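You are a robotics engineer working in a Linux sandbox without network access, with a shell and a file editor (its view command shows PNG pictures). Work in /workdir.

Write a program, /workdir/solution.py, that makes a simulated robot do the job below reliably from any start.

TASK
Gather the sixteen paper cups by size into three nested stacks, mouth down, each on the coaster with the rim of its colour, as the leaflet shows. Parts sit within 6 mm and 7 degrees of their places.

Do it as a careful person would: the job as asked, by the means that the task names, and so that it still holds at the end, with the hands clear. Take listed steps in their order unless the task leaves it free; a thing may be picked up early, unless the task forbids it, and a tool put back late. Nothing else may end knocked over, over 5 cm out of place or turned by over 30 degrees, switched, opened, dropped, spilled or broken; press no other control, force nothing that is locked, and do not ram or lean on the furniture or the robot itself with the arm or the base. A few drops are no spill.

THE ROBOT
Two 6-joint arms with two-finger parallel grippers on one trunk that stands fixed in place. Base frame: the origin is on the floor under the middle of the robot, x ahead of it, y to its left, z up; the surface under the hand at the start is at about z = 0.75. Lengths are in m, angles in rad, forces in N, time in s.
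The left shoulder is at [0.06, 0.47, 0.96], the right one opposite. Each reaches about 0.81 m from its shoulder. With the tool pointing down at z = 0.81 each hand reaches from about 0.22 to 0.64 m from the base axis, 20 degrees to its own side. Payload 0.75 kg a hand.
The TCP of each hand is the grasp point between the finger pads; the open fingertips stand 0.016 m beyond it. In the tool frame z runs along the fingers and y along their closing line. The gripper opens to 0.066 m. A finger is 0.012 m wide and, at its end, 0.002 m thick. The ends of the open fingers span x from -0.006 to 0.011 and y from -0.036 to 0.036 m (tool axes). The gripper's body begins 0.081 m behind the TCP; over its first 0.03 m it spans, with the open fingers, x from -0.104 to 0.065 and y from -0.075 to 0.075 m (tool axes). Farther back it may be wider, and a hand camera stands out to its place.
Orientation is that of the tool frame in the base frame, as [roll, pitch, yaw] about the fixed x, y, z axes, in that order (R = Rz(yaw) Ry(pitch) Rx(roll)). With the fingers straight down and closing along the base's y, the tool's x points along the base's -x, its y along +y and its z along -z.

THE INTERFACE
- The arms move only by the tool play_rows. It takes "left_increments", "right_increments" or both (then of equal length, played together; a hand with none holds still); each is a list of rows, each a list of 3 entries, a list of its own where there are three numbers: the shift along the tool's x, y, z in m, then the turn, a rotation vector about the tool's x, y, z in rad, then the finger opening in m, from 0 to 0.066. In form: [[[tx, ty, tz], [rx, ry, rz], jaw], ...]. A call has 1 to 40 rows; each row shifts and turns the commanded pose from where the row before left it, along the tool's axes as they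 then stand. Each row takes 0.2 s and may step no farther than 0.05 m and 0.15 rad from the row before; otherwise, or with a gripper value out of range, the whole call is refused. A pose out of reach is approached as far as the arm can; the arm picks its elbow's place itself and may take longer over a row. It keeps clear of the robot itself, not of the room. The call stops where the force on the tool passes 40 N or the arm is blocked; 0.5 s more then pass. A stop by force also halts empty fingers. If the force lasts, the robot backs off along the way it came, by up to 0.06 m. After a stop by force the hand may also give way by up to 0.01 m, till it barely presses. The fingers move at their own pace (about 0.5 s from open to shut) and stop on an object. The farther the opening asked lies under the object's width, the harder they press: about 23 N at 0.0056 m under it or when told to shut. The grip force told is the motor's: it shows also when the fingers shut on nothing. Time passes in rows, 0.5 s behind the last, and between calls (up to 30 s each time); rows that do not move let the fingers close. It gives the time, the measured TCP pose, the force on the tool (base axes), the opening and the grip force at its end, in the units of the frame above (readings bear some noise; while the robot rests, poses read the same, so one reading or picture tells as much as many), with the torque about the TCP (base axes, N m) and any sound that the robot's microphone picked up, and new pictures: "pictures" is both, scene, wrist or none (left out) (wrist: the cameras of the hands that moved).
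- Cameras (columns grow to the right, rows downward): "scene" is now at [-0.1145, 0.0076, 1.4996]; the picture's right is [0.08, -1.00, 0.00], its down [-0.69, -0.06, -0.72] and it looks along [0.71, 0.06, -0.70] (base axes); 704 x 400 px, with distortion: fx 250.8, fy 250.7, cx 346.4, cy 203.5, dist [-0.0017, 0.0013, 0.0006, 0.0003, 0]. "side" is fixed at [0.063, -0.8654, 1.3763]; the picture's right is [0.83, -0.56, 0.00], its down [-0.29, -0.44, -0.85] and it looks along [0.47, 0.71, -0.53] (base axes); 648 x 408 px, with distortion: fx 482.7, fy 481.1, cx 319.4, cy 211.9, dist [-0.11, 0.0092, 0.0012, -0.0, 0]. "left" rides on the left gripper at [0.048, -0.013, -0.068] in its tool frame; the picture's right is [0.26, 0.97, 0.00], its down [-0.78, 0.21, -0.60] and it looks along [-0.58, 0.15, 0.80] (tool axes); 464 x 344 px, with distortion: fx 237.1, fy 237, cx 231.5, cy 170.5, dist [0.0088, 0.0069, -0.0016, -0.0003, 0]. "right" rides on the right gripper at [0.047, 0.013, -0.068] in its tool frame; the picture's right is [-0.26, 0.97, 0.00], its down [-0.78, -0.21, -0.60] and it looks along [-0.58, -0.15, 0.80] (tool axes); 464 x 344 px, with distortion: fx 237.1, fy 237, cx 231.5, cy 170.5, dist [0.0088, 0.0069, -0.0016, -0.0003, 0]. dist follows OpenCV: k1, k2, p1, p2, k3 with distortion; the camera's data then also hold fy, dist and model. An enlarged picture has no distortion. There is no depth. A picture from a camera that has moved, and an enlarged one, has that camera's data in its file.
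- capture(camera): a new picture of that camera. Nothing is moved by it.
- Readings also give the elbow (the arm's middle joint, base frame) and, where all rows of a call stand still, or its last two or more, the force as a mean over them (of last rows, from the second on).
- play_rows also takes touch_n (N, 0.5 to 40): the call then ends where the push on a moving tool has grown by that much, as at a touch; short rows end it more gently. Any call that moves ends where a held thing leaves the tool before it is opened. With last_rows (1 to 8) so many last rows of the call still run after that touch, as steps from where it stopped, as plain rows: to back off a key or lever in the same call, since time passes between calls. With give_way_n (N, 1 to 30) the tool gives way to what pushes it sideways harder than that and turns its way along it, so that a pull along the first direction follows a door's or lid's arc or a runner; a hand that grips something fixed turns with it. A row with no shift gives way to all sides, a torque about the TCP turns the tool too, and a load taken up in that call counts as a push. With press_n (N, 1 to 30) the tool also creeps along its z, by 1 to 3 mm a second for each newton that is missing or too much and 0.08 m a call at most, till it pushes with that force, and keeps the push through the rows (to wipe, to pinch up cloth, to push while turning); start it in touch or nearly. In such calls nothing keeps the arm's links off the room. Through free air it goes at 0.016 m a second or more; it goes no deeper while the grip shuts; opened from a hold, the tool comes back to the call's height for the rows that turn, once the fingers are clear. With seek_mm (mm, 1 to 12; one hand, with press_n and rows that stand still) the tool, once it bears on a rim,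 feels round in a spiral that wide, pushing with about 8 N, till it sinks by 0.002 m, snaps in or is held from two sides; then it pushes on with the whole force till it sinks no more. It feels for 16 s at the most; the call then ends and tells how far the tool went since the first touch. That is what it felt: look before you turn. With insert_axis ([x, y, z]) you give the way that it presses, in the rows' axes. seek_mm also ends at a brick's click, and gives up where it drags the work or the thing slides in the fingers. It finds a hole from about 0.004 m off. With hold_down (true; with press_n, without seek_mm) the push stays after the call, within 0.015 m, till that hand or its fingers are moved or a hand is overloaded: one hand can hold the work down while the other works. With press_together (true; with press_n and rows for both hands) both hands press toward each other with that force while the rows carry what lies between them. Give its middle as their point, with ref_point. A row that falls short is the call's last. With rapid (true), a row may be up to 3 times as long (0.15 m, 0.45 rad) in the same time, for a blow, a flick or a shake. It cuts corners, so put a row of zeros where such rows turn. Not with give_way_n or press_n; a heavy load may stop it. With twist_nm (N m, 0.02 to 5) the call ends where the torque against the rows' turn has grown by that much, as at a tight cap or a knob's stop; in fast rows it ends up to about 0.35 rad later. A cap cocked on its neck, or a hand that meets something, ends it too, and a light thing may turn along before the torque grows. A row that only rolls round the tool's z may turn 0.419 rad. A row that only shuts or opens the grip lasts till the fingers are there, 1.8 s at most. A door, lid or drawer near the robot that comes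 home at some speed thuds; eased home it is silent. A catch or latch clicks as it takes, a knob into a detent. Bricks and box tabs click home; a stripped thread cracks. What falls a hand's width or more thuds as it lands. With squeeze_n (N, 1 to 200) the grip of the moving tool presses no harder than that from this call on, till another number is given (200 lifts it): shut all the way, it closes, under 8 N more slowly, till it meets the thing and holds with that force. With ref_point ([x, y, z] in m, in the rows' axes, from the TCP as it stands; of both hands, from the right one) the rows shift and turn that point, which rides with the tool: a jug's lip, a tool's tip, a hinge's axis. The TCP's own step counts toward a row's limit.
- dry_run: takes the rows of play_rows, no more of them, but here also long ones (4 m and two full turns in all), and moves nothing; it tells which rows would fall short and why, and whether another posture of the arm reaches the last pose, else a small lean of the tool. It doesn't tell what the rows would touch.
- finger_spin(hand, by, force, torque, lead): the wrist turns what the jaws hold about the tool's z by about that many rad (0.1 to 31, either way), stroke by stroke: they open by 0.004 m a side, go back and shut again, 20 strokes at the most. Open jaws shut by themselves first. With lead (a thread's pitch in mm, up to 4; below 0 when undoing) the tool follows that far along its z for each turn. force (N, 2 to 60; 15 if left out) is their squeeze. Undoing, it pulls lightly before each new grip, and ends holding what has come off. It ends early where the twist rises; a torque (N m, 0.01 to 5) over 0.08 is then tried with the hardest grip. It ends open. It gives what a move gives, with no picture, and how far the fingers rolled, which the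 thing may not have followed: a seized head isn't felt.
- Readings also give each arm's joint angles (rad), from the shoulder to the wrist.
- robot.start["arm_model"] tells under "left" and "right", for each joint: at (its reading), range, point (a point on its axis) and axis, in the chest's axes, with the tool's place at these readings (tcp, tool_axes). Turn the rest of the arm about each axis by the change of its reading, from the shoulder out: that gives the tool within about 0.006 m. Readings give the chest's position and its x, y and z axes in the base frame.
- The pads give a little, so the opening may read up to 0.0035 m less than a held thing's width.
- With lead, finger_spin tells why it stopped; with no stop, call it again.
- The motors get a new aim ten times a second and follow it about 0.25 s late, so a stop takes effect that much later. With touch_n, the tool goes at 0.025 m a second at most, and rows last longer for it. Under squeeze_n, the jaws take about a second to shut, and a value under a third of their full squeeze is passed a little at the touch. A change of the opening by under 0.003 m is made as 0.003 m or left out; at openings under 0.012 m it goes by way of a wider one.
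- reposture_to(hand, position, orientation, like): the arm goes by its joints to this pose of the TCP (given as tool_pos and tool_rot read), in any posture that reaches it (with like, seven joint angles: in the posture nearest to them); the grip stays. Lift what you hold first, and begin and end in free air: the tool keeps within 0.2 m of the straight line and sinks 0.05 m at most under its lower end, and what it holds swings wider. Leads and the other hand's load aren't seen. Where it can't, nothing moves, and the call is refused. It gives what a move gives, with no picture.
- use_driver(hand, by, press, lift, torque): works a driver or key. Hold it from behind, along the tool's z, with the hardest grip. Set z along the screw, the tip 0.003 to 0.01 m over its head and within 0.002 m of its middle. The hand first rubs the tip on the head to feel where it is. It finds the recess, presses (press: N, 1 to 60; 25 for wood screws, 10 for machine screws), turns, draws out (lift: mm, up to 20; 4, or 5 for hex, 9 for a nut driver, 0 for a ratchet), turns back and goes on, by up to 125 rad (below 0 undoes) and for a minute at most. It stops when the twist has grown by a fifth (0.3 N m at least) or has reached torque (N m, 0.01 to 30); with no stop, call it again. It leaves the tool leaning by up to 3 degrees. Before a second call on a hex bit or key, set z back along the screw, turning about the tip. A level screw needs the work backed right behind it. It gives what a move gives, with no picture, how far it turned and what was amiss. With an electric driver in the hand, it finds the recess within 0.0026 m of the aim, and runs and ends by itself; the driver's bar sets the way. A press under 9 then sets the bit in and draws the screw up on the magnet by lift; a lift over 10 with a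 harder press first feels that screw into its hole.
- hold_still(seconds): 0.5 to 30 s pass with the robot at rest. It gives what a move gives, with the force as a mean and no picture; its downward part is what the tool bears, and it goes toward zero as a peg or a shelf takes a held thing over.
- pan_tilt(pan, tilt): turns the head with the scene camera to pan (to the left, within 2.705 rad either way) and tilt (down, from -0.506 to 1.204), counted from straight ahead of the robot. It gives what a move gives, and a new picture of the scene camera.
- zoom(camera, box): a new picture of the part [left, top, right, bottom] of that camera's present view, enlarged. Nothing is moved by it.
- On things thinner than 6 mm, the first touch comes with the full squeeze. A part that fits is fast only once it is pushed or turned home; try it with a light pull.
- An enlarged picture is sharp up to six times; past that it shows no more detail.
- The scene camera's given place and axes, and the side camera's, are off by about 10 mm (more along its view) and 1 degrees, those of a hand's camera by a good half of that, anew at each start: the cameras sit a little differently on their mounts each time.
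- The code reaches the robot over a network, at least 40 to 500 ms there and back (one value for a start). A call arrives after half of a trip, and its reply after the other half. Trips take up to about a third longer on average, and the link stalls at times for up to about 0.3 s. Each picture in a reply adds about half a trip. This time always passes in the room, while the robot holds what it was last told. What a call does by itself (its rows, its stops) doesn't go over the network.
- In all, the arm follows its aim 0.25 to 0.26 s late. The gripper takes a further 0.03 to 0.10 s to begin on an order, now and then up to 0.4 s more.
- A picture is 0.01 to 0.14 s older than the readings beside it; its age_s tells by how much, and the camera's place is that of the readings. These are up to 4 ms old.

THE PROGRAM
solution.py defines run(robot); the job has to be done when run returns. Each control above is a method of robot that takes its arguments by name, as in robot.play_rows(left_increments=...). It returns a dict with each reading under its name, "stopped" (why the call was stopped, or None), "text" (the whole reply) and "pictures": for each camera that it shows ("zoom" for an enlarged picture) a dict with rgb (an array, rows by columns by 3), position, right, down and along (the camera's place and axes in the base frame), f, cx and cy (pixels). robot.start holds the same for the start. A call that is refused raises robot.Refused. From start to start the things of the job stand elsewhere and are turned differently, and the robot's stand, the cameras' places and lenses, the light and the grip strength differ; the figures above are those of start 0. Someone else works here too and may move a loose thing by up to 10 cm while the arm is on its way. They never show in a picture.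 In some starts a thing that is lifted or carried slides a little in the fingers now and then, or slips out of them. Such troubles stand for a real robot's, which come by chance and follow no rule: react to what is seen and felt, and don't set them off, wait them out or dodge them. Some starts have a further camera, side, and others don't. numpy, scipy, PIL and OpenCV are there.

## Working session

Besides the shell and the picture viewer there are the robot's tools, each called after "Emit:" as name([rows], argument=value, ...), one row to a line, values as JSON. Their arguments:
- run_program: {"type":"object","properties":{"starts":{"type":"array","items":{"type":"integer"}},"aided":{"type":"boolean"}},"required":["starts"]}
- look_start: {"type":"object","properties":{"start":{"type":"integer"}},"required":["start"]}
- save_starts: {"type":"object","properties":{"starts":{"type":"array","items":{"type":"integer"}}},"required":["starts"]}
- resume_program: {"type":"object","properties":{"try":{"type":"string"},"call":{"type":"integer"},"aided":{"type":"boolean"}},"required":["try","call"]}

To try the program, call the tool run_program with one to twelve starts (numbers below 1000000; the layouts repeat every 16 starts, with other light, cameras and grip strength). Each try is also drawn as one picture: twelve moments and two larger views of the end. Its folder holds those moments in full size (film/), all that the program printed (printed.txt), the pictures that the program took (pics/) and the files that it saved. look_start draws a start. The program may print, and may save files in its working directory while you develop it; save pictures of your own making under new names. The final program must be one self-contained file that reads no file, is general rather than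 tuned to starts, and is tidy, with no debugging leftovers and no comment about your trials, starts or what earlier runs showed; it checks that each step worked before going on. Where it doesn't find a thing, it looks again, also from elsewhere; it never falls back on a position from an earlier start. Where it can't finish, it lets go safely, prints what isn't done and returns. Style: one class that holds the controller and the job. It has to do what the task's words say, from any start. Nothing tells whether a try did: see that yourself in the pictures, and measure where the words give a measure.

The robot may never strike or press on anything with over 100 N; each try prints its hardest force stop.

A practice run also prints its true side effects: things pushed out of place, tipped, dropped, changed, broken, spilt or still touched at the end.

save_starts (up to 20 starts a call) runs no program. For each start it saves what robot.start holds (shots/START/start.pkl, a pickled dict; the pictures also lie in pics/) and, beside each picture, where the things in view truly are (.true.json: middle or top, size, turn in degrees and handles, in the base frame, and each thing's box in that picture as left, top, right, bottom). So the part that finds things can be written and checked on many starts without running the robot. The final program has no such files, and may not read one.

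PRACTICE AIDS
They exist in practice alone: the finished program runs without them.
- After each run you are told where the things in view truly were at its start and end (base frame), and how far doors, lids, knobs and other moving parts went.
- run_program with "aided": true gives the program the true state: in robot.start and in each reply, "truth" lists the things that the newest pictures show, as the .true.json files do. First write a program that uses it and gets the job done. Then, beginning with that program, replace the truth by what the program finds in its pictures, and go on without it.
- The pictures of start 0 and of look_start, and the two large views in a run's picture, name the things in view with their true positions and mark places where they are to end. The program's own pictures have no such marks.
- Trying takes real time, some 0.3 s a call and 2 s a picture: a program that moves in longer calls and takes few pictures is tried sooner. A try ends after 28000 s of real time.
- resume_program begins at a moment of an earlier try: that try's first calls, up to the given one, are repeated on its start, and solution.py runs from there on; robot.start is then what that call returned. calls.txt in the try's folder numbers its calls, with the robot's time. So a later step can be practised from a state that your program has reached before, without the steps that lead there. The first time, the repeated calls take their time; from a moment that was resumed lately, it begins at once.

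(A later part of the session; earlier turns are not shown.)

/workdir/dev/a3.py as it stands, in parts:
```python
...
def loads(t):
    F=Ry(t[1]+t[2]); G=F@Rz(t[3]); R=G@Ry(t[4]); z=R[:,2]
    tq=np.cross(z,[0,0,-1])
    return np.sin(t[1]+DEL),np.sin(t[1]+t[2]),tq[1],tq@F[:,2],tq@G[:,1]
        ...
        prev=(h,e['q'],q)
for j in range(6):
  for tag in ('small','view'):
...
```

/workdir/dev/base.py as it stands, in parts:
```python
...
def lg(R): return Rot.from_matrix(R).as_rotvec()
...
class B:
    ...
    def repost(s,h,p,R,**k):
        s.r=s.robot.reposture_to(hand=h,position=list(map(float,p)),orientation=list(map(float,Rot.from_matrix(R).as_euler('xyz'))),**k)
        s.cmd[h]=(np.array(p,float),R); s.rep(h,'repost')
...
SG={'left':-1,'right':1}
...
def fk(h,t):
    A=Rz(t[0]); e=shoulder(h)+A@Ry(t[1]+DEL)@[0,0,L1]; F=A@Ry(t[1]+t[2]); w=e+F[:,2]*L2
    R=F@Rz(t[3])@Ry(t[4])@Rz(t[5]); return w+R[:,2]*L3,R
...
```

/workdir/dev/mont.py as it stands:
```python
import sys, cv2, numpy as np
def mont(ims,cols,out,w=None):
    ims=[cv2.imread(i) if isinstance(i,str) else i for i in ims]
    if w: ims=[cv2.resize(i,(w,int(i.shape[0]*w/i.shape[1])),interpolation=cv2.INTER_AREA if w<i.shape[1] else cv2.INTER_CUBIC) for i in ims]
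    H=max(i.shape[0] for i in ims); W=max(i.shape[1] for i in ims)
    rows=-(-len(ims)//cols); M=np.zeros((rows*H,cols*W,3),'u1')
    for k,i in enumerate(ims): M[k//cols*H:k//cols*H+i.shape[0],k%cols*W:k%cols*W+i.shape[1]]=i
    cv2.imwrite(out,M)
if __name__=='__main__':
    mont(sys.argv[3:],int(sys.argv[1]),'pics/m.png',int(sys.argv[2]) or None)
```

```bash
cd /workdir; cat > dev/a4.py <<'E'
exec(open('dev/a3.py').read().split('for j in range(6)')[0])
def jac(h,t):
    p,R=fk(h,t); J=np.zeros((6,6))
    for j in range(6):
        d=t.copy(); d[j]+=1e-5; p1,R1=fk(h,d); J[:,j]=np.r_[p1-p,lg(R1@R.T)]/1e-5
    return J
keys=sorted({(d[0],d[1]) for d in D})
cols={0:[],1:[0,1,2],2:[1,2],3:[3],4:[4],5:[]}
off={}; n=0
for j in range(6):
    for sg in (1,-1): off[j,sg]=n; n+=1+len(cols[j])
A=[];Y=[];JJ=[];TG=[];K=[]
for d in D:
    t=d[3]; Ji=np.linalg.inv(jac(d[1],t)); p=fk(d[1],t)[0]-[0.2,-0.5*SG[d[1]],1.12]
    M=np.eye(6); M[:3,3:]=-np.array([[0,-p[2],p[1]],[p[2],0,-p[0]],[-p[1],p[0],0]])
    M=Ji@M; ld=np.array(loads(t))
    for j in range(6):
        sg=np.sign(d[5][j])
        if abs(d[5][j])<0.005 or d[6][j]*sg<=0: continue
        a=np.zeros(n+6*len(keys)); a[off[j,sg]]=1; a[off[j,sg]+1:off[j,sg]+1+len(cols[j])]=ld[cols[j]]
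        k=keys.index((d[0],d[1])); a[n+6*k:n+6*k+6]=-M[j]; A.append(a); Y.append(d[4][j]*1000); JJ.append(j*sg+0.1*sg); TG.append(d[2]); K.append(k)
A=np.array(A);Y=np.array(Y);JJ=np.array(JJ);TG=np.array(TG);K=np.array(K)
reg=np.c_[np.zeros((6*len(keys),n)),np.eye(6*len(keys))*0.5]
x=np.linalg.lstsq(np.r_[A,reg],np.r_[Y,np.zeros(len(reg))],rcond=None)[0]; res=Y-A@x
for j in range(6):
    for sg in (1,-1):
        m=np.isclose(JJ,j*sg+0.1*sg); print(j+1,sg,x[off[j,sg]:off[j,sg]+1+len(cols[j])].round(1),[ (t,res[m&(TG==t)].mean().round(1),res[m&(TG==t)].std().round(1)) for t in ('small','view')].__repr__().replace('np.float64',''),np.array([res[m&(K==k)].mean() for k in range(len(keys))]).round().astype(int))
print(x[n:].reshape(-1,6).round(1))
E
python3 dev/a4.py
```

```text
1 1 [2.7] [('small', (-0.2), (2.0)), ('view', (0.5), (2.2))] [ 0  0  0 -1  0  0  0  0  0  1  1  0  0  0  0  0]
1 -1 [-2.8] [('small', (0.3), (1.7)), ('view', (-0.8), (2.4))] [ 0  0  0  1  0  0  0  0  1 -1 -1  0  0  0  0  0]
2 1 [ -2.  -10.1   1.9   2.3] [('small', (-0.3), (4.1)), ('view', (0.6), (4.9))] [ 0  1  1 -3  2  1 -2  2  0 -2  2  2  0  1 -4  0]
2 -1 [ -7.9 -25.9 -22.4  -2.4] [('small', (0.4), (3.4)), ('view', (-0.8), (3.2))] [-1  1  1  0 -1  0 -2  1 -1  0  0  2  4 -4 -2  0]
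3 1 [ 24.5 -20.8  -2.9] [('small', (-0.9), (5.7)), ('view', (2.6), (5.0))] [ 1  1 -1 -1  3  0  2  0  0 -3 -2  1  1  0 -3  1]
3 -1 [ 17.2 -28.1  -5.7] [('small', (1.0), (5.9)), ('view', (-2.5), (7.7))] [-3  0  1  1  0 -1 -1 -1  1  0  1  0 -2  0  2  2]
4 1 [ 2.3 -8.9] [('small', (-0.4), (3.8)), ('view', (1.2), (3.7))] [-1  1  0  1 -1  0  2 -1  0 -1  0  0  0  1  0  0]
4 -1 [-3.3 -9.1] [('small', (0.1), (3.9)), ('view', (-0.5), (3.7))] [ 0 -1  0  0  1  1 -1  0 -1  0  1  0  0  1 -2  2]
5 1 [2.5 2.6] [('small', (-0.7), (4.3)), ('view', (2.2), (4.9))] [-1  1  0 -1  0  1  2  0  0  0 -1  2 -1  0 -1 -1]
5 -1 [-5.7 -0. ] [('small', (0.7), (4.2)), ('view', (-1.8), (4.1))] [ 0  0  1  1  0  0 -1 -1  0 -2  0 -1 -1  1  1  1]
6 1 [3.3] [('small', (-0.9), (4.2)), ('view', (2.8), (5.0))] [-1  0 -1  0  1  2 -1  1  0 -1  1  0  0 -2 -1  2]
6 -1 [-3.2] [('small', (0.8), (4.2)), ('view', (-2.4), (4.5))] [-1  0  1  1 -2 -2  0  0  0  0 -1  1 -1  1  0  2]
[[ 0.2  0.5 -0.4 -1.1  0.6 -0.9]
 [ 0.  -0.3 -0.1 -2.1  1.5  1. ]
 [ 0.4 -0.1  0.1  2.4  2.8 -1.2]
 [-0.2  0.   0.4 -0.6  0.4  0.1]
 [-0.6  0.  -0.4  0.3  1.9  0.7]
 [ 0.2 -0.   0.6  0.3  1.   0.6]
 [ 0.2  0.1  0.3 -0.8  1.  -0.6]
 [ 0.6 -0.5  0.3 -1.3  1.1  0.6]
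 [-0.   0.3 -0.2  0.5  1.4 -0.2]
 [ 0.7 -0.3  0.1  0.4 -2.3  1.6]
 [ 0.3 -0.3  0.4  1.4  0.8 -0.8]
 [-0.3  0.6  0.  -3.1  4.  -0.2]
 [ 0.2 -0.9  0.   0.9  2.2 -0.2]
 [ 0.8  0.1 -0.  -1.3  0.9  0.7]
 [ 0.1  0.1 -0.8 -4.5 -1.2 -0.2]
 [ 0.5 -0.9  0.2 -0.3  4.  -0.8]]
```

```bash
cd /workdir; cat > dev/a5.py <<'E'
exec(open('dev/base.py').read())
import sys; sys.path.insert(0,'dev'); from mont import mont
out=[]
for s in (0,1,2,3,6,7,9,11):
    L=pickle.load(open(f'runs/005_start{s}/log.pkl','rb'))
    c=[e for e in L if e['tag']=='table'][0]['pics']['scene']
    l=np.log(cv2.GaussianBlur(c['rgb'].astype('f4'),(0,0),0.7)+8)
    a=l[...,0]-l[...,1]; b=l[...,1]-l[...,2]
    m=(b>0.15)&(abs(a)<0.25)&(l[...,1]>4.2)
    a0,b0=np.median(a[m]),np.median(b[m]); print(s,c['rgb'].shape,c['f'],a0,b0,np.median(l[...,1][m]))
    if s in (1,7,9):
        out.append(c['rgb'][...,::-1])
        out.append(np.clip(np.dstack([128-(b-b0)*300,128+0*a,128+(a-a0)*300]),0,255).astype('u1'))
mont(out,2,'pics/m.png')
E
python3 dev/a5.py
```

```text
0 (397, 704, 3) 703.5 0.14215708 0.2897625 5.0948825
1 (397, 704, 3) 703.8 0.07944965 0.22474003 5.2234116
2 (397, 704, 3) 704.0 0.10417271 0.24396229 5.1509147
3 (397, 704, 3) 703.8 0.09901762 0.305593 5.2524695
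6 (397, 704, 3) 703.7 0.13019133 0.29779434 5.1256866
7 (397, 704, 3) 703.7 0.07508278 0.26598096 5.041078
9 (397, 704, 3) 704.0 0.09776592 0.29017258 5.0491896
11 (397, 704, 3) 703.8 0.120381355 0.26886415 5.120975
```

View /workdir/pics/m.png

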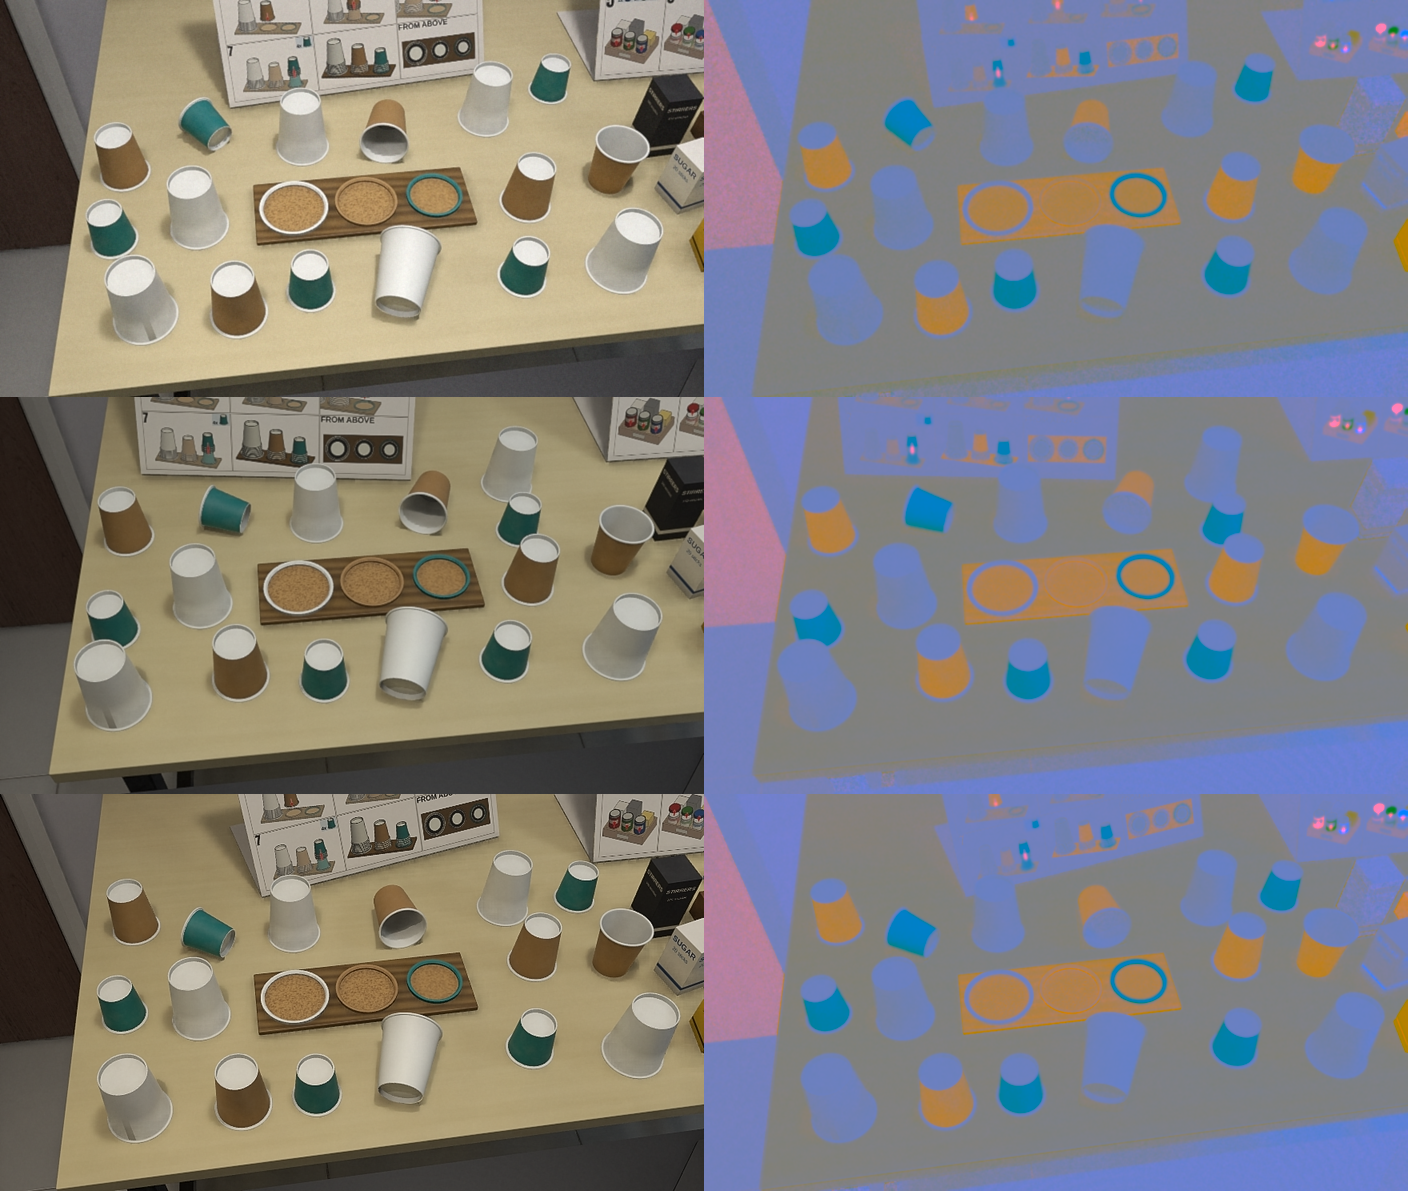

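```bash
cd /workdir; mkdir -p src; cat > src/00_head.py <<'E'
"""Gathers sixteen paper cups by size into three nested stacks on their coasters."""
from types import SimpleNamespace as Data

import cv2
import numpy as np
from scipy.spatial.transform import Rotation

UP = np.array([0.0, 0.0, 1.0])
TABLE = 0.75

# Cups: radius of the closed end, radius of the wall at the mouth, height, radius of the
# rolled lip's middle line and of its roll, and the rise of each cup that is nested on.
CUPS = {
    "white": Data(count=6, end=0.0275, wall=0.038, height=0.09, lip=0.0385, roll=0.0015, rise=0.006),
    "brown": Data(count=5, end=0.024, wall=0.033, height=0.075, lip=0.0335, roll=0.0015, rise=0.006),
    "teal": Data(count=5, end=0.021, wall=0.028, height=0.06, lip=0.0285, roll=0.0015, rise=0.006),
}
WHITE_EDGE = "rim"


def turn(vector):
    """Rotation matrix of a rotation vector."""
    return Rotation.from_rotvec(vector).as_matrix()


def turn_of(matrix):
    """Rotation vector of a rotation matrix."""
    return Rotation.from_matrix(matrix).as_rotvec()


def about(axis, angle):
    """Rotation matrices about a coordinate axis (0, 1 or 2), for one angle or many."""
    angle = np.asarray(angle, float)
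    i, j = (axis + 1) % 3, (axis + 2) % 3
    matrix = np.zeros(angle.shape + (3, 3))
    matrix[..., axis, axis] = 1
    matrix[..., i, i] = matrix[..., j, j] = np.cos(angle)
    matrix[..., j, i] = np.sin(angle)
    matrix[..., i, j] = -np.sin(angle)
    return matrix


def frame(rotation, position):
    """4 x 4 poses from rotations and positions."""
    pose = np.zeros(np.broadcast_shapes(np.shape(rotation)[:-2], np.shape(position)[:-1]) + (4, 4))
    pose[..., :3, :3], pose[..., :3, 3], pose[..., 3, 3] = rotation, position, 1
    return pose


def nudge(step):
    """Pose of a small shift (first three numbers) and turn (last three)."""
    return frame(turn(step[3:6]), step[:3])


def carry(pose, points):
    """Points taken from a pose's own frame to the outer one."""
    return points @ pose[:3, :3].T + pose[:3, 3]


def dot(a, b):
    return np.einsum("...i,...i->...", a, b)


def length(a):
    return np.sqrt(dot(a, a))


def unit(a):
    return a / np.maximum(length(a), 1e-12)[..., None]


def ramp(x, low, high):
    """0 at low, 1 at high, straight between."""
    return np.clip((x - low) / (high - low), 0, 1)


def fit(residuals, start, prior, rounds=3):
    """Least squares with a Gaussian prior around zero; gives the values and their covariance."""
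    x, prior = np.array(start, float), np.asarray(prior, float)
    for _ in range(rounds):
        r = residuals(x)
        jacobian = np.stack([residuals(x + step) - r for step in np.eye(len(x)) * 1e-6], 1) / 1e-6
        spread = np.linalg.inv(jacobian.T @ jacobian + np.diag(prior ** -2))
        x -= spread @ (jacobian.T @ r + x / prior ** 2)
    return x, spread


class CupStacker:
E
cat > src/10_pictures.py <<'E'
    # ---------------------------------------------------------------- pictures

    def develop(self, name, picture):
        """A picture with its camera and with maps of how much each pixel is of each colour."""
        rgb = cv2.GaussianBlur(picture["rgb"].astype(np.float32), (0, 0), 0.7)
        if name not in self.balance:
            self.balance[name] = self.table_balance(rgb)
        rgb *= self.balance[name]
        red, green, blue = np.moveaxis(np.log(rgb + 8), 2, 0)
        warm, yellow = red - green, green - blue
        bright = rgb.max(2)
        lit = ramp(bright, 35, 55)
        colour = {
            "white": ramp(yellow + 0.3 * warm, 0.23, 0.15) * ramp(warm, -0.3, -0.15) * ramp(bright, 45, 70),
            "brown": ramp(warm, 0.17, 0.27) * ramp(yellow, 0.15, 0.3) * lit,
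            "teal": ramp(warm, -0.2, -0.4) * ramp(bright, 20, 35),
            "table": ramp(yellow, 0.15, 0.21) * ramp(abs(warm - 0.08), 0.16, 0.1) * lit,
        }
        colour["dark"] = ramp(bright, 62, 48) * (1 - colour["teal"]) * ramp(warm + yellow, 0.6, 0.45)
        axes = np.array([picture["right"], picture["down"], picture["along"]], float).T
        pose = frame(Rotation.from_matrix(axes).as_matrix(), np.array(picture["position"], float))
        return Data(name=name, rgb=rgb, colour=colour, pose=pose, told=pose,
                    f=np.array([picture["f"], picture.get("fy", picture["f"])], float),
                    centre=np.array([picture["cx"], picture["cy"]], float),
                    dist=np.array(picture.get("dist", np.zeros(5)), float),
                    size=np.array(rgb.shape[1::-1]))

    @staticmethod
    def table_balance(rgb):
        """Gains that take a camera's colour cast out, from the beige of the table top."""
        logs = np.log(rgb.reshape(-1, 3) + 8)
        warm, yellow = logs[:, 0] - logs[:, 1], logs[:, 1] - logs[:, 2]
        table = (yellow > 0.16) & (yellow < 0.5) & (abs(warm - 0.08) < 0.16) & (logs[:, 1] > 4.3)
        if table.sum() < 500:
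            return np.ones(3, np.float32)
        cast = np.exp([0.08 - np.median(warm[table]), 0, np.median(yellow[table]) - 0.28])
        return cast.astype(np.float32)

    @staticmethod
    def project(view, points, pose=None):
        """Pixels of points; those behind the camera land far outside."""
        pose = view.pose if pose is None else pose
        local = (points - pose[:3, 3]) @ pose[:3, :3]
        flat = np.clip(local[..., :2] / np.maximum(local[..., 2:], 1e-4), -3, 3)
        if view.dist.any():
            k1, k2, p1, p2 = view.dist[:4]
            x, y, r2 = flat[..., 0], flat[..., 1], np.minimum(dot(flat, flat), 2)
            skew = np.stack([2 * p1 * x * y + p2 * (r2 + 2 * x * x), p1 * (r2 + 2 * y * y) + 2 * p2 * x * y], -1)
            flat = flat * (1 + k1 * r2 + k2 * r2 * r2)[..., None] + skew
        return flat * view.f + view.centre

    @staticmethod
    def sample(image, pixels):
        """Values of an image between its pixels; zero outside."""
        flat = pixels.reshape(-1, 2).astype(np.float32)
        grid = np.concatenate([flat, np.zeros((-len(flat) % 512, 2), np.float32)]).reshape(-1, 512, 2)
        values = cv2.remap(image, grid, None, cv2.INTER_LINEAR)
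        return values.reshape((-1,) + image.shape[2:])[:len(flat)].reshape(pixels.shape[:-1] + image.shape[2:])

    @staticmethod
    def inside(view, pixels, margin=2):
        return ((pixels >= margin) & (pixels <= view.size - 1 - margin)).all(-1)

    # ---------------------------------------------------------------- the shape of a cup

    @staticmethod
    def facing(size, end, axis, eye):
        """Two radial directions of cups, the first towards the eye, and half the angle of wall in sight."""
        sight = eye - end
        along = dot(sight, axis)
        radial = sight - along[..., None] * axis + 1e-7
        slope = (size.wall - size.end) / size.height
        half = np.arccos(np.clip((size.end + slope * along) / length(radial), -1, 1))
        first = unit(radial)
        return first, np.cross(axis, first), half, along

    @staticmethod
    def hidden(points, eye, cup, margin):
        """Which points a cup, grown by the margin, hides from the eye."""
        size = CUPS[cup.kind]
        slope = (size.wall - size.end) / size.height
        start, way = points - cup.end, eye - points
        s0, ds = dot(start, cup.axis), dot(way, cup.axis)
        ds = np.where(abs(ds) < 1e-9, 1e-9, ds)
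        ends = np.stack([(-margin - s0) / ds, (size.height + margin - s0) / ds])
        low, high = np.maximum(ends.min(0), 0), np.minimum(ends.max(0), 1)
        r0, dr = size.end + margin + slope * s0, slope * ds
        a = dot(way, way) - ds * ds - dr * dr
        b = dot(start, way) - s0 * ds - r0 * dr
        c = dot(start, start) - s0 * s0 - r0 * r0
        t = np.stack([low, high, np.clip(-b / np.where(abs(a) < 1e-12, 1e-12, a), low, high)])
        return (low < high) & ((a * t * t + 2 * b * t + c).min(0) < 0)

    def outline(self, cup, eye, count=40):
        """Points on the edges of a cup that the eye sees, their outward directions and the colour within."""
        size = CUPS[cup.kind]
        first, second, half, along = self.facing(size, cup.end, cup.axis, eye)
        angle = (np.arange(count) + 0.5) * 2 * np.pi / count - np.pi
        radial = np.outer(np.cos(angle), first) + np.outer(np.sin(angle), second)
        tangent = np.cross(cup.axis, radial)
        parts = []

        def across(points, tangents, outward):
            normal = unit(np.cross(tangents, points - eye))
            return normal * np.sign(dot(normal, outward))[:, None]

        points = cup.end + size.end * radial
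        if along < -0.004:
            parts.append((points, across(points, tangent, radial), WHITE_EDGE))
        else:
            seen = abs(angle) < half - 0.15
            parts.append((points[seen], across(points, tangent, -cup.axis)[seen], cup.kind))
        points = cup.end + (size.height - size.roll) * cup.axis + size.lip * radial
        normal = across(points, tangent, radial)
        points = points + size.roll * normal
        seen = ~self.hidden(points, eye, cup, -0.0002)
        parts.append((points[seen], normal[seen], WHITE_EDGE))
        if 0.25 < half < np.pi - 0.25:
            share = np.linspace(0.08, 0.88, count // 3)[:, None]
            for side in (-1, 1):
                radial = np.cos(half) * first + side * np.sin(half) * second
                way = size.height * cup.axis + (size.wall - size.end) * radial
                points = cup.end + size.end * radial + share * way
                parts.append((points, across(points, way, radial), cup.kind))
        return self.joined(parts)

    @staticmethod
    def joined(parts):
        return Data(points=np.concatenate([part[0] for part in parts]),
                    normals=np.concatenate([part[1] for part in parts]),
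                    colours=np.concatenate([np.full(len(part[0]), part[2], "U5") for part in parts]))

    def in_sight(self, view, points, others):
        """Which points lie in the picture, behind neither another cup nor a dark part of the robot."""
        pixels = self.project(view, points)
        seen = self.inside(view, pixels, 3)
        if not hasattr(view, "covered"):
            dark = cv2.morphologyEx((view.colour["dark"] > 0.5).astype(np.uint8), cv2.MORPH_OPEN, np.ones((7, 7)))
            view.covered = cv2.dilate(dark, np.ones((7, 7))).astype(np.float32)
        seen &= self.sample(view.covered, pixels) < 0.5
        if seen.any():
            eye, middle = view.pose[:3, 3], points.mean(0)
            way = unit(middle - eye)
            reach = length(points - middle).max() + 0.065
            for other in others:
                if length(np.cross(other.end + other.axis * CUPS[other.kind].height / 2 - eye, way)) < reach:
                    seen &= ~self.hidden(points, eye, other, 0.002)
        return seen

    # ---------------------------------------------------------------- edges

    def edge_strength(self, view, edge, reach):
        """For each outline point, how well each place along its normal looks like that edge."""
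        pixels = self.project(view, edge.points)
        normals = unit(edge.normals @ view.pose[:3, :2])
        offsets = np.arange(-reach - 2, reach + 2.01, 0.5)
        line = pixels[:, None] + offsets[:, None] * normals[:, None]
        sideways = normals[:, None, ::-1] * [1, -1]
        rgb = sum(self.sample(view.rgb, line + step * sideways) for step in (-1.5, 0, 1.5)) / 3
        inner, outer = rgb[:, 2:-6], rgb[:, 6:-2]
        level = np.maximum(inner.max(2), outer.max(2))
        level = cv2.dilate(level, np.ones((1, 9))) + 20
        whiteness = np.minimum(rgb[..., 0], rgb[..., 2]) - 0.5 * np.maximum(rgb[..., 0], rgb[..., 1])
        strength = np.maximum(whiteness[:, 2:-6] - whiteness[:, 6:-2], 0) / level
        step = inner - outer
        change = np.sqrt(0.1 * step.mean(2) ** 2 + 0.5 * (step[..., 0] - step[..., 1]) ** 2
                         + (step[..., 1] - step[..., 2]) ** 2) / level
        for colour in set(edge.colours) - {WHITE_EDGE}:
            rows = edge.colours == colour
            strength[rows] = change[rows] * (0.2 + 0.8 * self.sample(view.colour[colour], line[rows, :-8]))
        return pixels, normals, offsets[4:-4], strength

    def match(self, view, edge, reach):
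        """Finds the picture's edge nearest to each outline point; gives its pixel, normal and a weight."""
        pixels, normals, offsets, strength = self.edge_strength(view, edge, reach + 0.5)
        middle = strength[:, 1:-1]
        peaks = (middle >= strength[:, :-2]) & (middle > strength[:, 2:])
        worth = peaks * middle / (middle + 0.08) * np.exp(-0.5 * (offsets[1:-1] / reach) ** 2)
        best, rows = worth.argmax(1) + 1, np.arange(len(pixels))
        before, peak, after = (strength[rows, best + i] for i in (-1, 0, 1))
        shift = offsets[best] + 0.25 * np.clip((after - before) / (2 * peak - before - after + 1e-9), -1, 1)
        weight = (worth.max(1) > 0) * ramp(peak, 0.012, 0.04)
        return Data(points=edge.points, pixels=pixels + shift[:, None] * normals, normals=normals,
                    shift=shift, weight=weight)

    def visible(self, view, cup, others=(), count=40):
        """The part of a cup's outline that a view shows, and which share of the whole that is."""
        edge = self.outline(cup, view.pose[:3, 3], count)
        seen = self.in_sight(view, edge.points, [other for other in others if other is not cup])
        return Data(points=edge.points[seen], normals=edge.normals[seen], colours=edge.colours[seen],
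                    share=seen.mean())

    def misfit(self, view, found, points, reach, pose=None):
        """Weighted distances in pixels from points to the edges found for them; far ones count less."""
        error = dot(self.project(view, points, pose) - found.pixels, found.normals)
        return found.weight * error / (1 + (error / (0.35 * reach)) ** 2) ** 0.4
E
cat > src/20_find.py <<'E'

    # ---------------------------------------------------------------- finding cups

    @staticmethod
    def resting(kind, state, place, yaw=0.0, floor=TABLE):
        """Closed end and axis (towards the mouth) of cups whose middle is over the given places."""
        size = CUPS[kind]
        place, yaw = np.asarray(place, float), np.asarray(yaw, float)
        if state == "side":
            lean = np.arctan((size.lip - size.end) / (size.height - size.roll)) + size.roll / size.height
            axis = np.stack([np.cos(yaw) * np.cos(lean), np.sin(yaw) * np.cos(lean), np.sin(lean) + 0 * yaw], -1)
            height = size.end * np.cos(lean)
        else:
            axis = UP * (1 if state == "up" else -1) + 0 * yaw[..., None]
            height = 0 if state == "up" else size.height
        flat = place - axis[..., :2] * size.height / 2
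        return np.concatenate([flat, np.full(flat.shape[:-1] + (1,), floor + height)], -1), axis

    def new_cup(self, kind, state, place, yaw=0.0, floor=TABLE):
        end, axis = self.resting(kind, state, place, yaw, floor)
        return Data(kind=kind, state=state, place=np.array(place, float), yaw=float(yaw), floor=floor,
                    end=end, axis=axis, score=0.0)

    def colour_score(self, view, kind, end, axis, others=None):
        """How well cups match the colours: their own on the wall, white at the ends, neither around them."""
        size, eye = CUPS[kind], view.pose[:3, 3]
        first, second, half, along = self.facing(size, end, axis, eye)

        def ring(angle, height, radius):
            return (end[:, None] + height[..., None] * axis[:, None] + radius[..., None]
                    * (np.cos(angle)[..., None] * first[:, None] + np.sin(angle)[..., None] * second[:, None]))

        def mean(image, points):
            values = self.sample(image, self.project(view, points))
            if others is None:
                return values.mean(1)
            seen = self.in_sight(view, points[0], others)
            return (values[:, seen].sum(1) + 0.6) / (seen.sum() + 1)

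        def radius(share):
            return size.end + share * (size.wall - size.end)

        share, across = (grid.ravel() for grid in np.meshgrid([0.1, 0.35, 0.6, 0.82], [-0.7, -0.3, 0, 0.3, 0.7]))
        wall = mean(view.colour[kind], ring(across * half[:, None], share * size.height, radius(share)))
        circle = np.arange(8) * np.pi / 4
        mouth = (along > size.height / 2)[:, None] * np.ones(8)
        disc = mean(view.colour["white"], ring(circle, mouth * size.height, 0.75 * radius(mouth)))
        open_view = ramp(abs(along - size.height / 2) / length(eye - end), 0.1, 0.3)
        share, side = (grid.ravel() for grid in np.meshgrid([0.1, 0.45, 0.8], [-1, 1]))
        arc, flip = np.linspace(-0.8, 0.8, 5), np.where(along > size.height / 2, -1, 1)[:, None]
        near, far = arc * half[:, None], np.pi + arc * (np.pi - half[:, None])
        halo = np.concatenate([
            ring(side * half[:, None], share * size.height, radius(share) + 0.006),
            ring(np.where(flip > 0, far, near), np.full(5, -0.004), np.full(5, size.end + 0.005)),
            ring(np.where(flip > 0, near, far), np.full(5, size.height + 0.003), np.full(5, size.lip + 0.006))], 1)
        if not hasattr(view, "clear"):
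            view.clear = {name: np.maximum(view.colour["table"], 0.7 * (1 - view.colour[name])) for name in CUPS}
        around = mean(view.clear[kind], halo)
        wall_view = ramp(half, 0.2, 0.7)
        return (1 - wall_view * (1 - wall)) * (1 - 0.7 * open_view * (1 - disc)) * (0.15 + 0.85 * around)

    def settle(self, views, cup, others=(), reaches=(6, 4, 2.5, 2), lift=1e-5):
        """The cup, resting as it does, moved to where its outline lies on the edges in the views."""
        origin = np.r_[cup.place, cup.yaw, cup.floor]
        x = np.zeros(4)
        for reach in reaches:
            edges = [(view, self.visible(view, cup, others)) for view in views]
            found = [(view, self.match(view, edge, reach)) for view, edge in edges if len(edge.points) > 5]
            if not found:
                return cup
            middle, now = np.r_[cup.place, 0], x.copy()

            def residuals(y):
                step = y - now
                pose = frame(about(2, step[2]), middle + [step[0], step[1], step[3]])
                return np.concatenate([self.misfit(view, part, carry(pose, part.points - middle), reach)
                                       for view, part in found])

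            x, _ = fit(residuals, x, [0.03, 0.03, 0.5 if cup.state == "side" else 1e-5, lift])
            values = origin + x
            cup = self.new_cup(cup.kind, cup.state, values[:2], values[2], values[3])
        return cup

    def support(self, view, cup, others=()):
        """Share of the outline in sight that lies on an edge, and how much of the outline is in sight."""
        edge = self.visible(view, cup, others)
        if len(edge.points) < 8:
            return 0.0, 0.0
        found = self.match(view, edge, 2.5)
        scale = max(1.0, 0.0007 * view.f[0] / length(cup.end - view.pose[:3, 3]))
        return float(np.mean(found.weight * ramp(abs(found.shift), 1.6 * scale, 0.8 * scale))), edge.share

    def judge(self, view, cup, others=()):
        """Scores a cup from 0 to 1 by its edges and colours."""
        others = [other for other in others if other is not cup]
        edges, cup.share = self.support(view, cup, others)
        colours = self.colour_score(view, cup.kind, cup.end[None], cup.axis[None], others)[0]
        cup.score = edges * np.sqrt(colours)
        return cup.score

    def candidates(self, view, kind, known, area):
        """Rough places of cups of one kind, best first."""
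        (x0, x1), (y0, y1) = area
        grid = np.stack(np.meshgrid(np.arange(x0, x1, 0.005), np.arange(y0, y1, 0.005)), -1).reshape(-1, 2)
        middles = np.c_[grid, np.full(len(grid), TABLE + CUPS[kind].height * 0.42)]
        near = cv2.blur(view.colour[kind], (15, 15))
        grid = grid[self.sample(near, self.project(view, middles)) > (0.6 if kind == "white" else 0.12)]
        for cup in known:
            grid = grid[length(grid - cup.place) > 0.04]
        rough = []
        for state, yaws in (("down", [0.0]), ("up", [0.0]), ("side", np.arange(24) * np.pi / 12)):
            places = grid
            if state == "side":
                places = grid[np.round((grid - [x0, y0]) / 0.005).sum(1) % 2 == 0]
            if not len(places):
                continue
            scores = np.array([self.colour_score(view, kind, *self.resting(kind, state, places, np.full(len(places), yaw)))
                               for yaw in yaws])
            for _ in range(14):
                turn_index, index = np.unravel_index(scores.argmax(), scores.shape)
                if scores[turn_index, index] < 0.36:
                    break
                cup = self.new_cup(kind, state, places[index], yaws[turn_index])
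                cup.score = scores[turn_index, index]
                rough.append(cup)
                alike = np.cos(np.array(yaws) - cup.yaw) > 0.6
                scores[np.ix_(alike, length(places - cup.place) < 0.03)] = 0
        return sorted(rough, key=lambda cup: -cup.score)

    @staticmethod
    def clash(cup, other):
        """Whether two cups would take up the same room."""
        def balls(one):
            size, share = CUPS[one.kind], np.array([0.25, 0.5, 0.75])
            return one.end + np.outer(share * size.height, one.axis), size.end + share * (size.wall - size.end)

        (a, ra), (b, rb) = balls(cup), balls(other)
        return (length(a[:, None] - b) < 0.85 * (ra[:, None] + rb)).any()

    def detect(self, view, known, missing, area, least=0.55):
        """Further cups in a view, beside the known ones; missing tells how many there may be of each kind."""
        found, missing = [], dict(missing)
        pool = [self.settle([view], cup, known) for kind in CUPS if missing[kind] > 0
                for cup in self.candidates(view, kind, known, area)]
        stale = pool
        while pool:
            for cup in stale:
                self.judge(view, cup, known + found)
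            best = max(pool, key=lambda cup: cup.score * ramp(cup.share, 0.1, 0.5))
            if best.score * ramp(best.share, 0.1, 0.5) < least:
                break
            pool = [cup for cup in pool if cup is not best]
            if missing[best.kind] <= 0 or any(self.clash(best, cup) for cup in known + found):
                stale = []
                continue
            found.append(best)
            missing[best.kind] -= 1
            pool = [cup for cup in pool if not self.clash(cup, best)]
            stale = [cup for cup in pool if length(cup.place - best.place) < 0.16]
        return found
E
cat > dev/lib.py <<'E'
import glob, pickle, time, sys
sys.path.insert(0,'/workdir/dev')
from mont import mont
exec(''.join(open(f).read() for f in sorted(glob.glob('/workdir/src/*.py'))))
np.set_printoptions(precision=4, suppress=True, linewidth=170)
def blank():
    S=CupStacker.__new__(CupStacker); S.balance={}; return S
def draw(S,view,cups,k=1.5,label=True,edges=()):
    im=cv2.resize(np.clip(view.rgb[...,::-1],0,255).astype('u1'),None,fx=k,fy=k,interpolation=cv2.INTER_CUBIC)
    for e in [S.visible(view,c,cups) for c in cups]+list(edges):
        for p in S.project(view,e.points): cv2.circle(im,tuple(int(round(v*16)) for v in (p+0.5)*k-0.5),14,(0,0,255),-1,cv2.LINE_AA,4)
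    for c in cups:
        if label: cv2.putText(im,f'{c.score:.2f}',tuple(int(v) for v in S.project(view,c.end)*k-[15,-5]),0,0.45,(255,0,0),1)
    return im
E
cat > dev/t1.py <<'E'
exec(open('/workdir/dev/lib.py').read())
out=[]; allc={}
for s in (0,1,2,3,6,7,9,11):
    L=pickle.load(open(f'runs/005_start{s}/log.pkl','rb')); S=blank()
    v=S.develop('scene',[e for e in L if e['tag']=='table'][0]['pics']['scene'])
    t=time.time(); cups=S.detect(v,[],{k:c.count for k,c in CUPS.items()},((0.22,0.75),(-0.55,0.45)),0.3)
    print(s,len(cups),round(time.time()-t,1),' '.join(f'{c.kind[0]}{c.state[0]}{c.score:.2f}' for c in cups))
    out.append(draw(S,v,cups,1.25)); allc[s]=cups
pickle.dump(allc,open('dev/cups0.pkl','wb'))
mont([out[i] for i in (1,5)],2,'pics/m.png')
E
python3 dev/t1.py
```

```text
0 14 1.2 wd0.69 td0.69 wd0.67 td0.65 td0.65 bd0.64 wd0.60 bd0.60 td0.59 bd0.58 wd0.57 wd0.55 ts0.53 bu0.51
1 15 1.2 bu0.82 wd0.80 wd0.71 td0.71 wd0.70 wd0.69 bd0.69 wd0.64 td0.63 td0.63 ts0.61 bd0.61 td0.59 bd0.52 ws0.33
2 14 1.3 td0.84 td0.74 bd0.73 bd0.72 td0.72 bu0.70 bd0.63 td0.59 wd0.58 ts0.58 wd0.56 wd0.53 wd0.47 wd0.46
3 14 1.2 wd0.86 wd0.85 wd0.83 wd0.79 ts0.75 bu0.68 td0.70 bd0.65 bd0.65 td0.62 td0.59 bd0.59 td0.57 wd0.38
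6 12 1.2 wd0.78 wd0.76 bd0.78 ts0.70 wd0.68 bd0.67 bu0.67 td0.71 wd0.66 bd0.63 td0.62 td0.60
7 14 1.2 wd0.71 wd0.67 ts0.66 wd0.66 td0.65 bd0.65 bd0.59 bu0.58 wd0.58 wd0.58 td0.56 td0.56 td0.56 bd0.54
9 15 1.2 bu0.82 wd0.82 wd0.78 wd0.77 ts0.77 td0.71 bd0.71 td0.70 wd0.69 bd0.67 bd0.65 td0.65 bs0.65 td0.62 wd0.41
11 12 1.2 wd0.81 wd0.78 wd0.78 ts0.68 td0.64 bu0.62 bd0.61 wd0.61 bd0.60 bd0.57 td0.52 td0.50
```

View /workdir/pics/m.png

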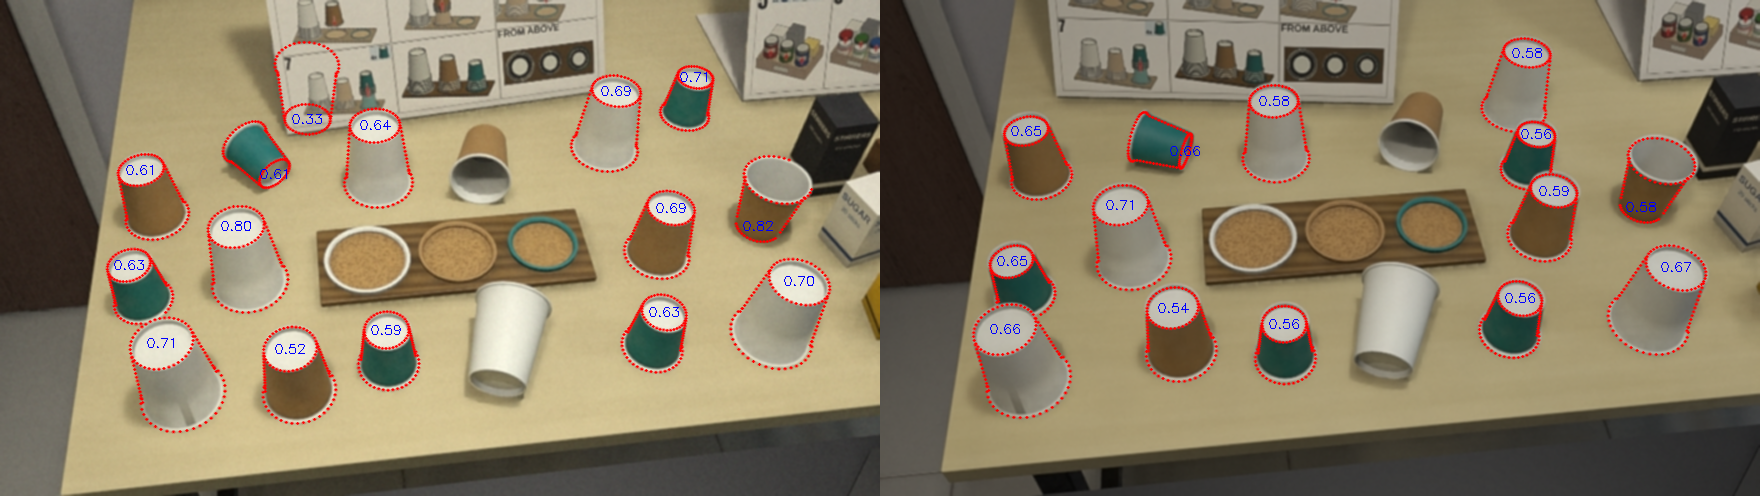

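```bash
cd /workdir; cat > dev/t2.py <<'E'
exec(open('/workdir/dev/lib.py').read())
allc=pickle.load(open('dev/cups0.pkl','rb')); K=list(CUPS)
V={}; C={}; corr={}
for s in allc:
    L=pickle.load(open(f'runs/005_start{s}/log.pkl','rb')); S=blank()
    S.develop('scene',[e for e in L if e['tag']=='table'][0]['pics']['scene'])
    V[s]=[S.develop('scene',e['pics']['scene']) for e in L if e['tag']=='tile']
    C[s]=[c for c in allc[s] if c.state!='side' and c.score>0.45]; corr[s]=np.zeros(3)
for it,reach in enumerate((9,7,6,5,4,3,3,2,2,2)):
    n=12; idx={}
    for s in V:
        idx[s]=n; n+=3+2*len(C[s])
    H=np.zeros((n,n)); g=np.zeros(n); R={}
    for s in V:
        for v in V[s]:
            for i,c in enumerate(C[s]):
                e=S.visible(v,c,C[s],60)
                if len(e.points)<10: continue
                f=S.match(v,e,reach); z=CUPS[c.kind]
                d=e.points-c.end; sa=d@c.axis/z.height; rad=unit(d-np.outer(d@c.axis,c.axis))
                end=abs(sa)<0.01; lip=sa>0.92; side=~end&~lip
                hs=(1-sa) if c.state=='down' else sa
                if c.state=='down': hs=np.where(lip,0,hs)
                else: hs=np.where(lip,1,hs)
                P=e.points-[0.48,-0.08,0.75]
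                D=[rad*(end+side*(1-sa))[:,None],rad*(side*sa)[:,None],np.outer(hs,UP),rad*lip[:,None],np.cross([1,0,0],P),np.cross([0,1,0],P),0*P+UP,0*P+[1,0,0],0*P+[0,1,0]]
                p0=S.project(v,e.points); r=dot(p0-f.pixels,f.normals)
                J=np.stack([dot(S.project(v,e.points+1e-6*x)-p0,f.normals)/1e-6 for x in D],1)
                w=f.weight**2/(1+(r/(0.3*reach))**2)
                k=K.index(c.kind)*4; cols=[k,k+1,k+2,k+3,idx[s],idx[s]+1,idx[s]+2,idx[s]+3+2*i,idx[s]+4+2*i]
                H[np.ix_(cols,cols)]+=J.T@(J*w[:,None]); g[cols]+=J.T@(w*r)
                for nm,m in (('end',end),('lip',lip),('side',side)): R.setdefault((c.kind,nm),[]).extend(r[m])
    for s in V:
        for j,sd in enumerate((0.01,0.01,0.003)): H[idx[s]+j,idx[s]+j]+=4/sd**2; g[idx[s]+j]+=4*corr[s][j]/sd**2
    x=-np.linalg.solve(H+np.eye(n),g)
    for k,nm in enumerate(K):
        z=CUPS[nm]; z.end+=x[4*k]; z.wall+=x[4*k+1]; z.height+=x[4*k+2]; z.lip+=x[4*k+3]
    for s in V:
        y=x[idx[s]:idx[s]+3]; corr[s]+=y
        o=frame(np.eye(3),[0.48,-0.08,0.75]); T=o@nudge([0,0,y[2],y[0],y[1],0])@np.linalg.inv(o)
        for v in V[s]: v.pose=np.linalg.inv(T)@v.pose
        C[s]=[S.new_cup(c.kind,c.state,c.place+x[idx[s]+3+2*i:idx[s]+5+2*i]) for i,c in enumerate(C[s])]
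for nm in K: print(nm,CUPS[nm])
for s in V: print(s,np.degrees(corr[s][:2]),corr[s][2]*1000)
for k,r in R.items(): print(k,np.median(r).round(2),np.std(r).round(2))
s=1; mont([draw(S,v,C[s],1.25,False) for v in V[s][1::2]],2,'pics/m.png')
E
python3 dev/t2.py
```

```text
white namespace(count=6, end=np.float64(0.027893841710495672), wall=np.float64(0.03628256237874), height=np.float64(0.0903032098730596), lip=np.float64(0.03759744078238078), roll=0.0015, rise=0.006)
brown namespace(count=5, end=np.float64(0.0249454584700115), wall=np.float64(0.032153918490235994), height=np.float64(0.07655431485754265), lip=np.float64(0.03379117183894366), roll=0.0015, rise=0.006)
teal namespace(count=5, end=np.float64(0.022400924776625766), wall=np.float64(0.0273821832394071), height=np.float64(0.058288284094530005), lip=np.float64(0.029433581711168694), roll=0.0015, rise=0.006)
0 [-0.9957 -0.7548] 25.314692133955
1 [ 0.6586 -0.1727] -8.38772356982599
2 [-0.3119  1.1564] -25.982066309039148
3 [0.4289 0.2208] 1.5755015187197186
6 [-0.6059  0.6097] -5.1149366132529215
7 [ 0.4535 -1.3338] 15.578170992646042
9 [-0.1874 -0.8393] -6.900905397476385
11 [ 0.3185 -0.5034] 5.190839038073489
('white', 'end') -0.05 0.32
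('white', 'lip') 0.0 0.29
('white', 'side') 0.16 0.57
('teal', 'end') -0.08 0.19
('teal', 'lip') -0.0 0.41
('teal', 'side') 0.08 0.39
('brown', 'end') -0.05 0.24
('brown', 'lip') 0.03 0.44
('brown', 'side') 0.05 0.37
```

View /workdir/pics/m.png

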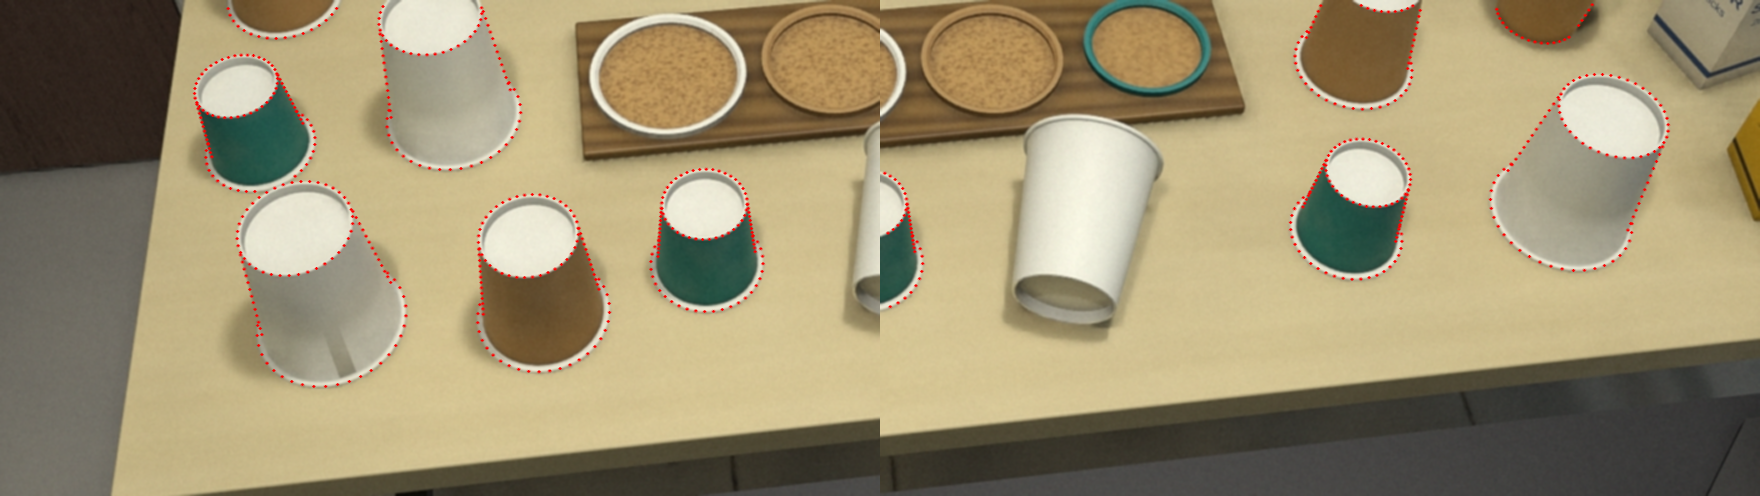

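```bash
cd /workdir; python3 - <<'E'
import re
s=open('src/00_head.py').read()
s=re.sub(r'    "white": Data.*\n.*\n.*\n','''    "white": Data(count=6, end=0.0281, wall=0.0366, height=0.091, lip=0.0379, roll=0.0015, rise=0.006),
    "brown": Data(count=5, end=0.0251, wall=0.0324, height=0.0772, lip=0.0341, roll=0.0015, rise=0.006),
    "teal": Data(count=5, end=0.0226, wall=0.0276, height=0.0588, lip=0.0297, roll=0.0015, rise=0.006),
''',s)
open('src/00_head.py','w').write(s)
E
cat > dev/t3.py <<'E'
exec(open('/workdir/dev/lib.py').read())
out=[]
for s in (1,7):
    L=pickle.load(open(f'runs/005_start{s}/log.pkl','rb')); S=blank()
    v=S.develop('scene',[e for e in L if e['tag']=='table'][0]['pics']['scene'])
    for k in ('white','brown'):
        cs=[c for c in S.candidates(v,k,[],((0.22,0.75),(-0.55,0.45))) if c.state=='side']
        print(s,k,[(c.place.round(2).tolist(),round(c.yaw,1),round(float(c.score),2)) for c in cs])
    c=v.colour
    out.append((np.dstack([c['white']+c['teal'],c['white']+0.4*c['table']+c['teal'],c['white']+c['brown']+0.4*c['table']]).clip(0,1)*255).astype('u1'))
mont(out,2,'pics/m.png')
E
python3 dev/t3.py
```

```text
1 white [([0.36, -0.42], 2.4, 0.91), ([0.49, 0.11], 3.4, 0.89), ([0.35, 0.18], 0.5, 0.85), ([0.35, -0.41], 5.8, 0.82), ([0.36, 0.18], 3.4, 0.81), ([0.48, 0.11], 0.0, 0.8), ([0.75, 0.04], 0.0, 0.7), ([0.63, -0.32], 5.8, 0.7), ([0.36, -0.15], 4.7, 0.69), ([0.34, 0.17], 5.2, 0.69), ([0.6, -0.04], 4.7, 0.69), ([0.35, -0.14], 2.9, 0.68), ([0.61, -0.31], 4.5, 0.68), ([0.33, 0.17], 1.8, 0.67)]
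1 brown [([0.46, -0.31], 1.0, 0.52), ([0.45, -0.34], 4.2, 0.51), ([0.58, 0.2], 5.0, 0.5), ([0.57, 0.21], 1.8, 0.49), ([0.48, -0.44], 4.2, 0.46), ([0.49, -0.44], 0.8, 0.46), ([0.44, -0.31], 4.5, 0.43), ([0.45, -0.34], 0.8, 0.42), ([0.46, -0.44], 0.8, 0.41), ([0.46, -0.0], 4.7, 0.4), ([0.46, -0.09], 1.3, 0.4), ([0.55, 0.21], 3.4, 0.39), ([0.45, -0.14], 0.0, 0.39), ([0.46, -0.1], 4.7, 0.38)]
7 white [([0.37, -0.43], 2.4, 0.91), ([0.37, 0.21], 3.7, 0.87), ([0.37, 0.21], 0.3, 0.81), ([0.37, -0.42], 5.8, 0.8), ([0.52, 0.11], 3.4, 0.8), ([0.52, 0.11], 0.3, 0.79), ([0.36, -0.41], 4.2, 0.73), ([0.49, 0.1], 5.0, 0.71), ([0.65, -0.06], 3.1, 0.7), ([0.63, -0.06], 4.7, 0.7), ([0.45, 0.08], 0.5, 0.7), ([0.4, -0.16], 1.0, 0.69), ([0.39, -0.16], 5.8, 0.68), ([0.4, -0.17], 4.5, 0.68)]
7 brown [([0.64, 0.21], 5.0, 0.58), ([0.63, 0.21], 1.8, 0.57), ([0.48, -0.33], 1.0, 0.53), ([0.47, -0.34], 4.2, 0.51), ([0.52, -0.46], 0.8, 0.47), ([0.51, -0.48], 4.2, 0.47), ([0.49, -0.13], 1.0, 0.47), ([0.5, 0.0], 1.6, 0.47), ([0.38, 0.05], 5.0, 0.45), ([0.48, -0.01], 5.0, 0.45), ([0.5, -0.14], 4.5, 0.44), ([0.51, -0.01], 4.7, 0.43), ([0.37, 0.07], 1.6, 0.43), ([0.48, -0.23], 4.7, 0.41)]
```

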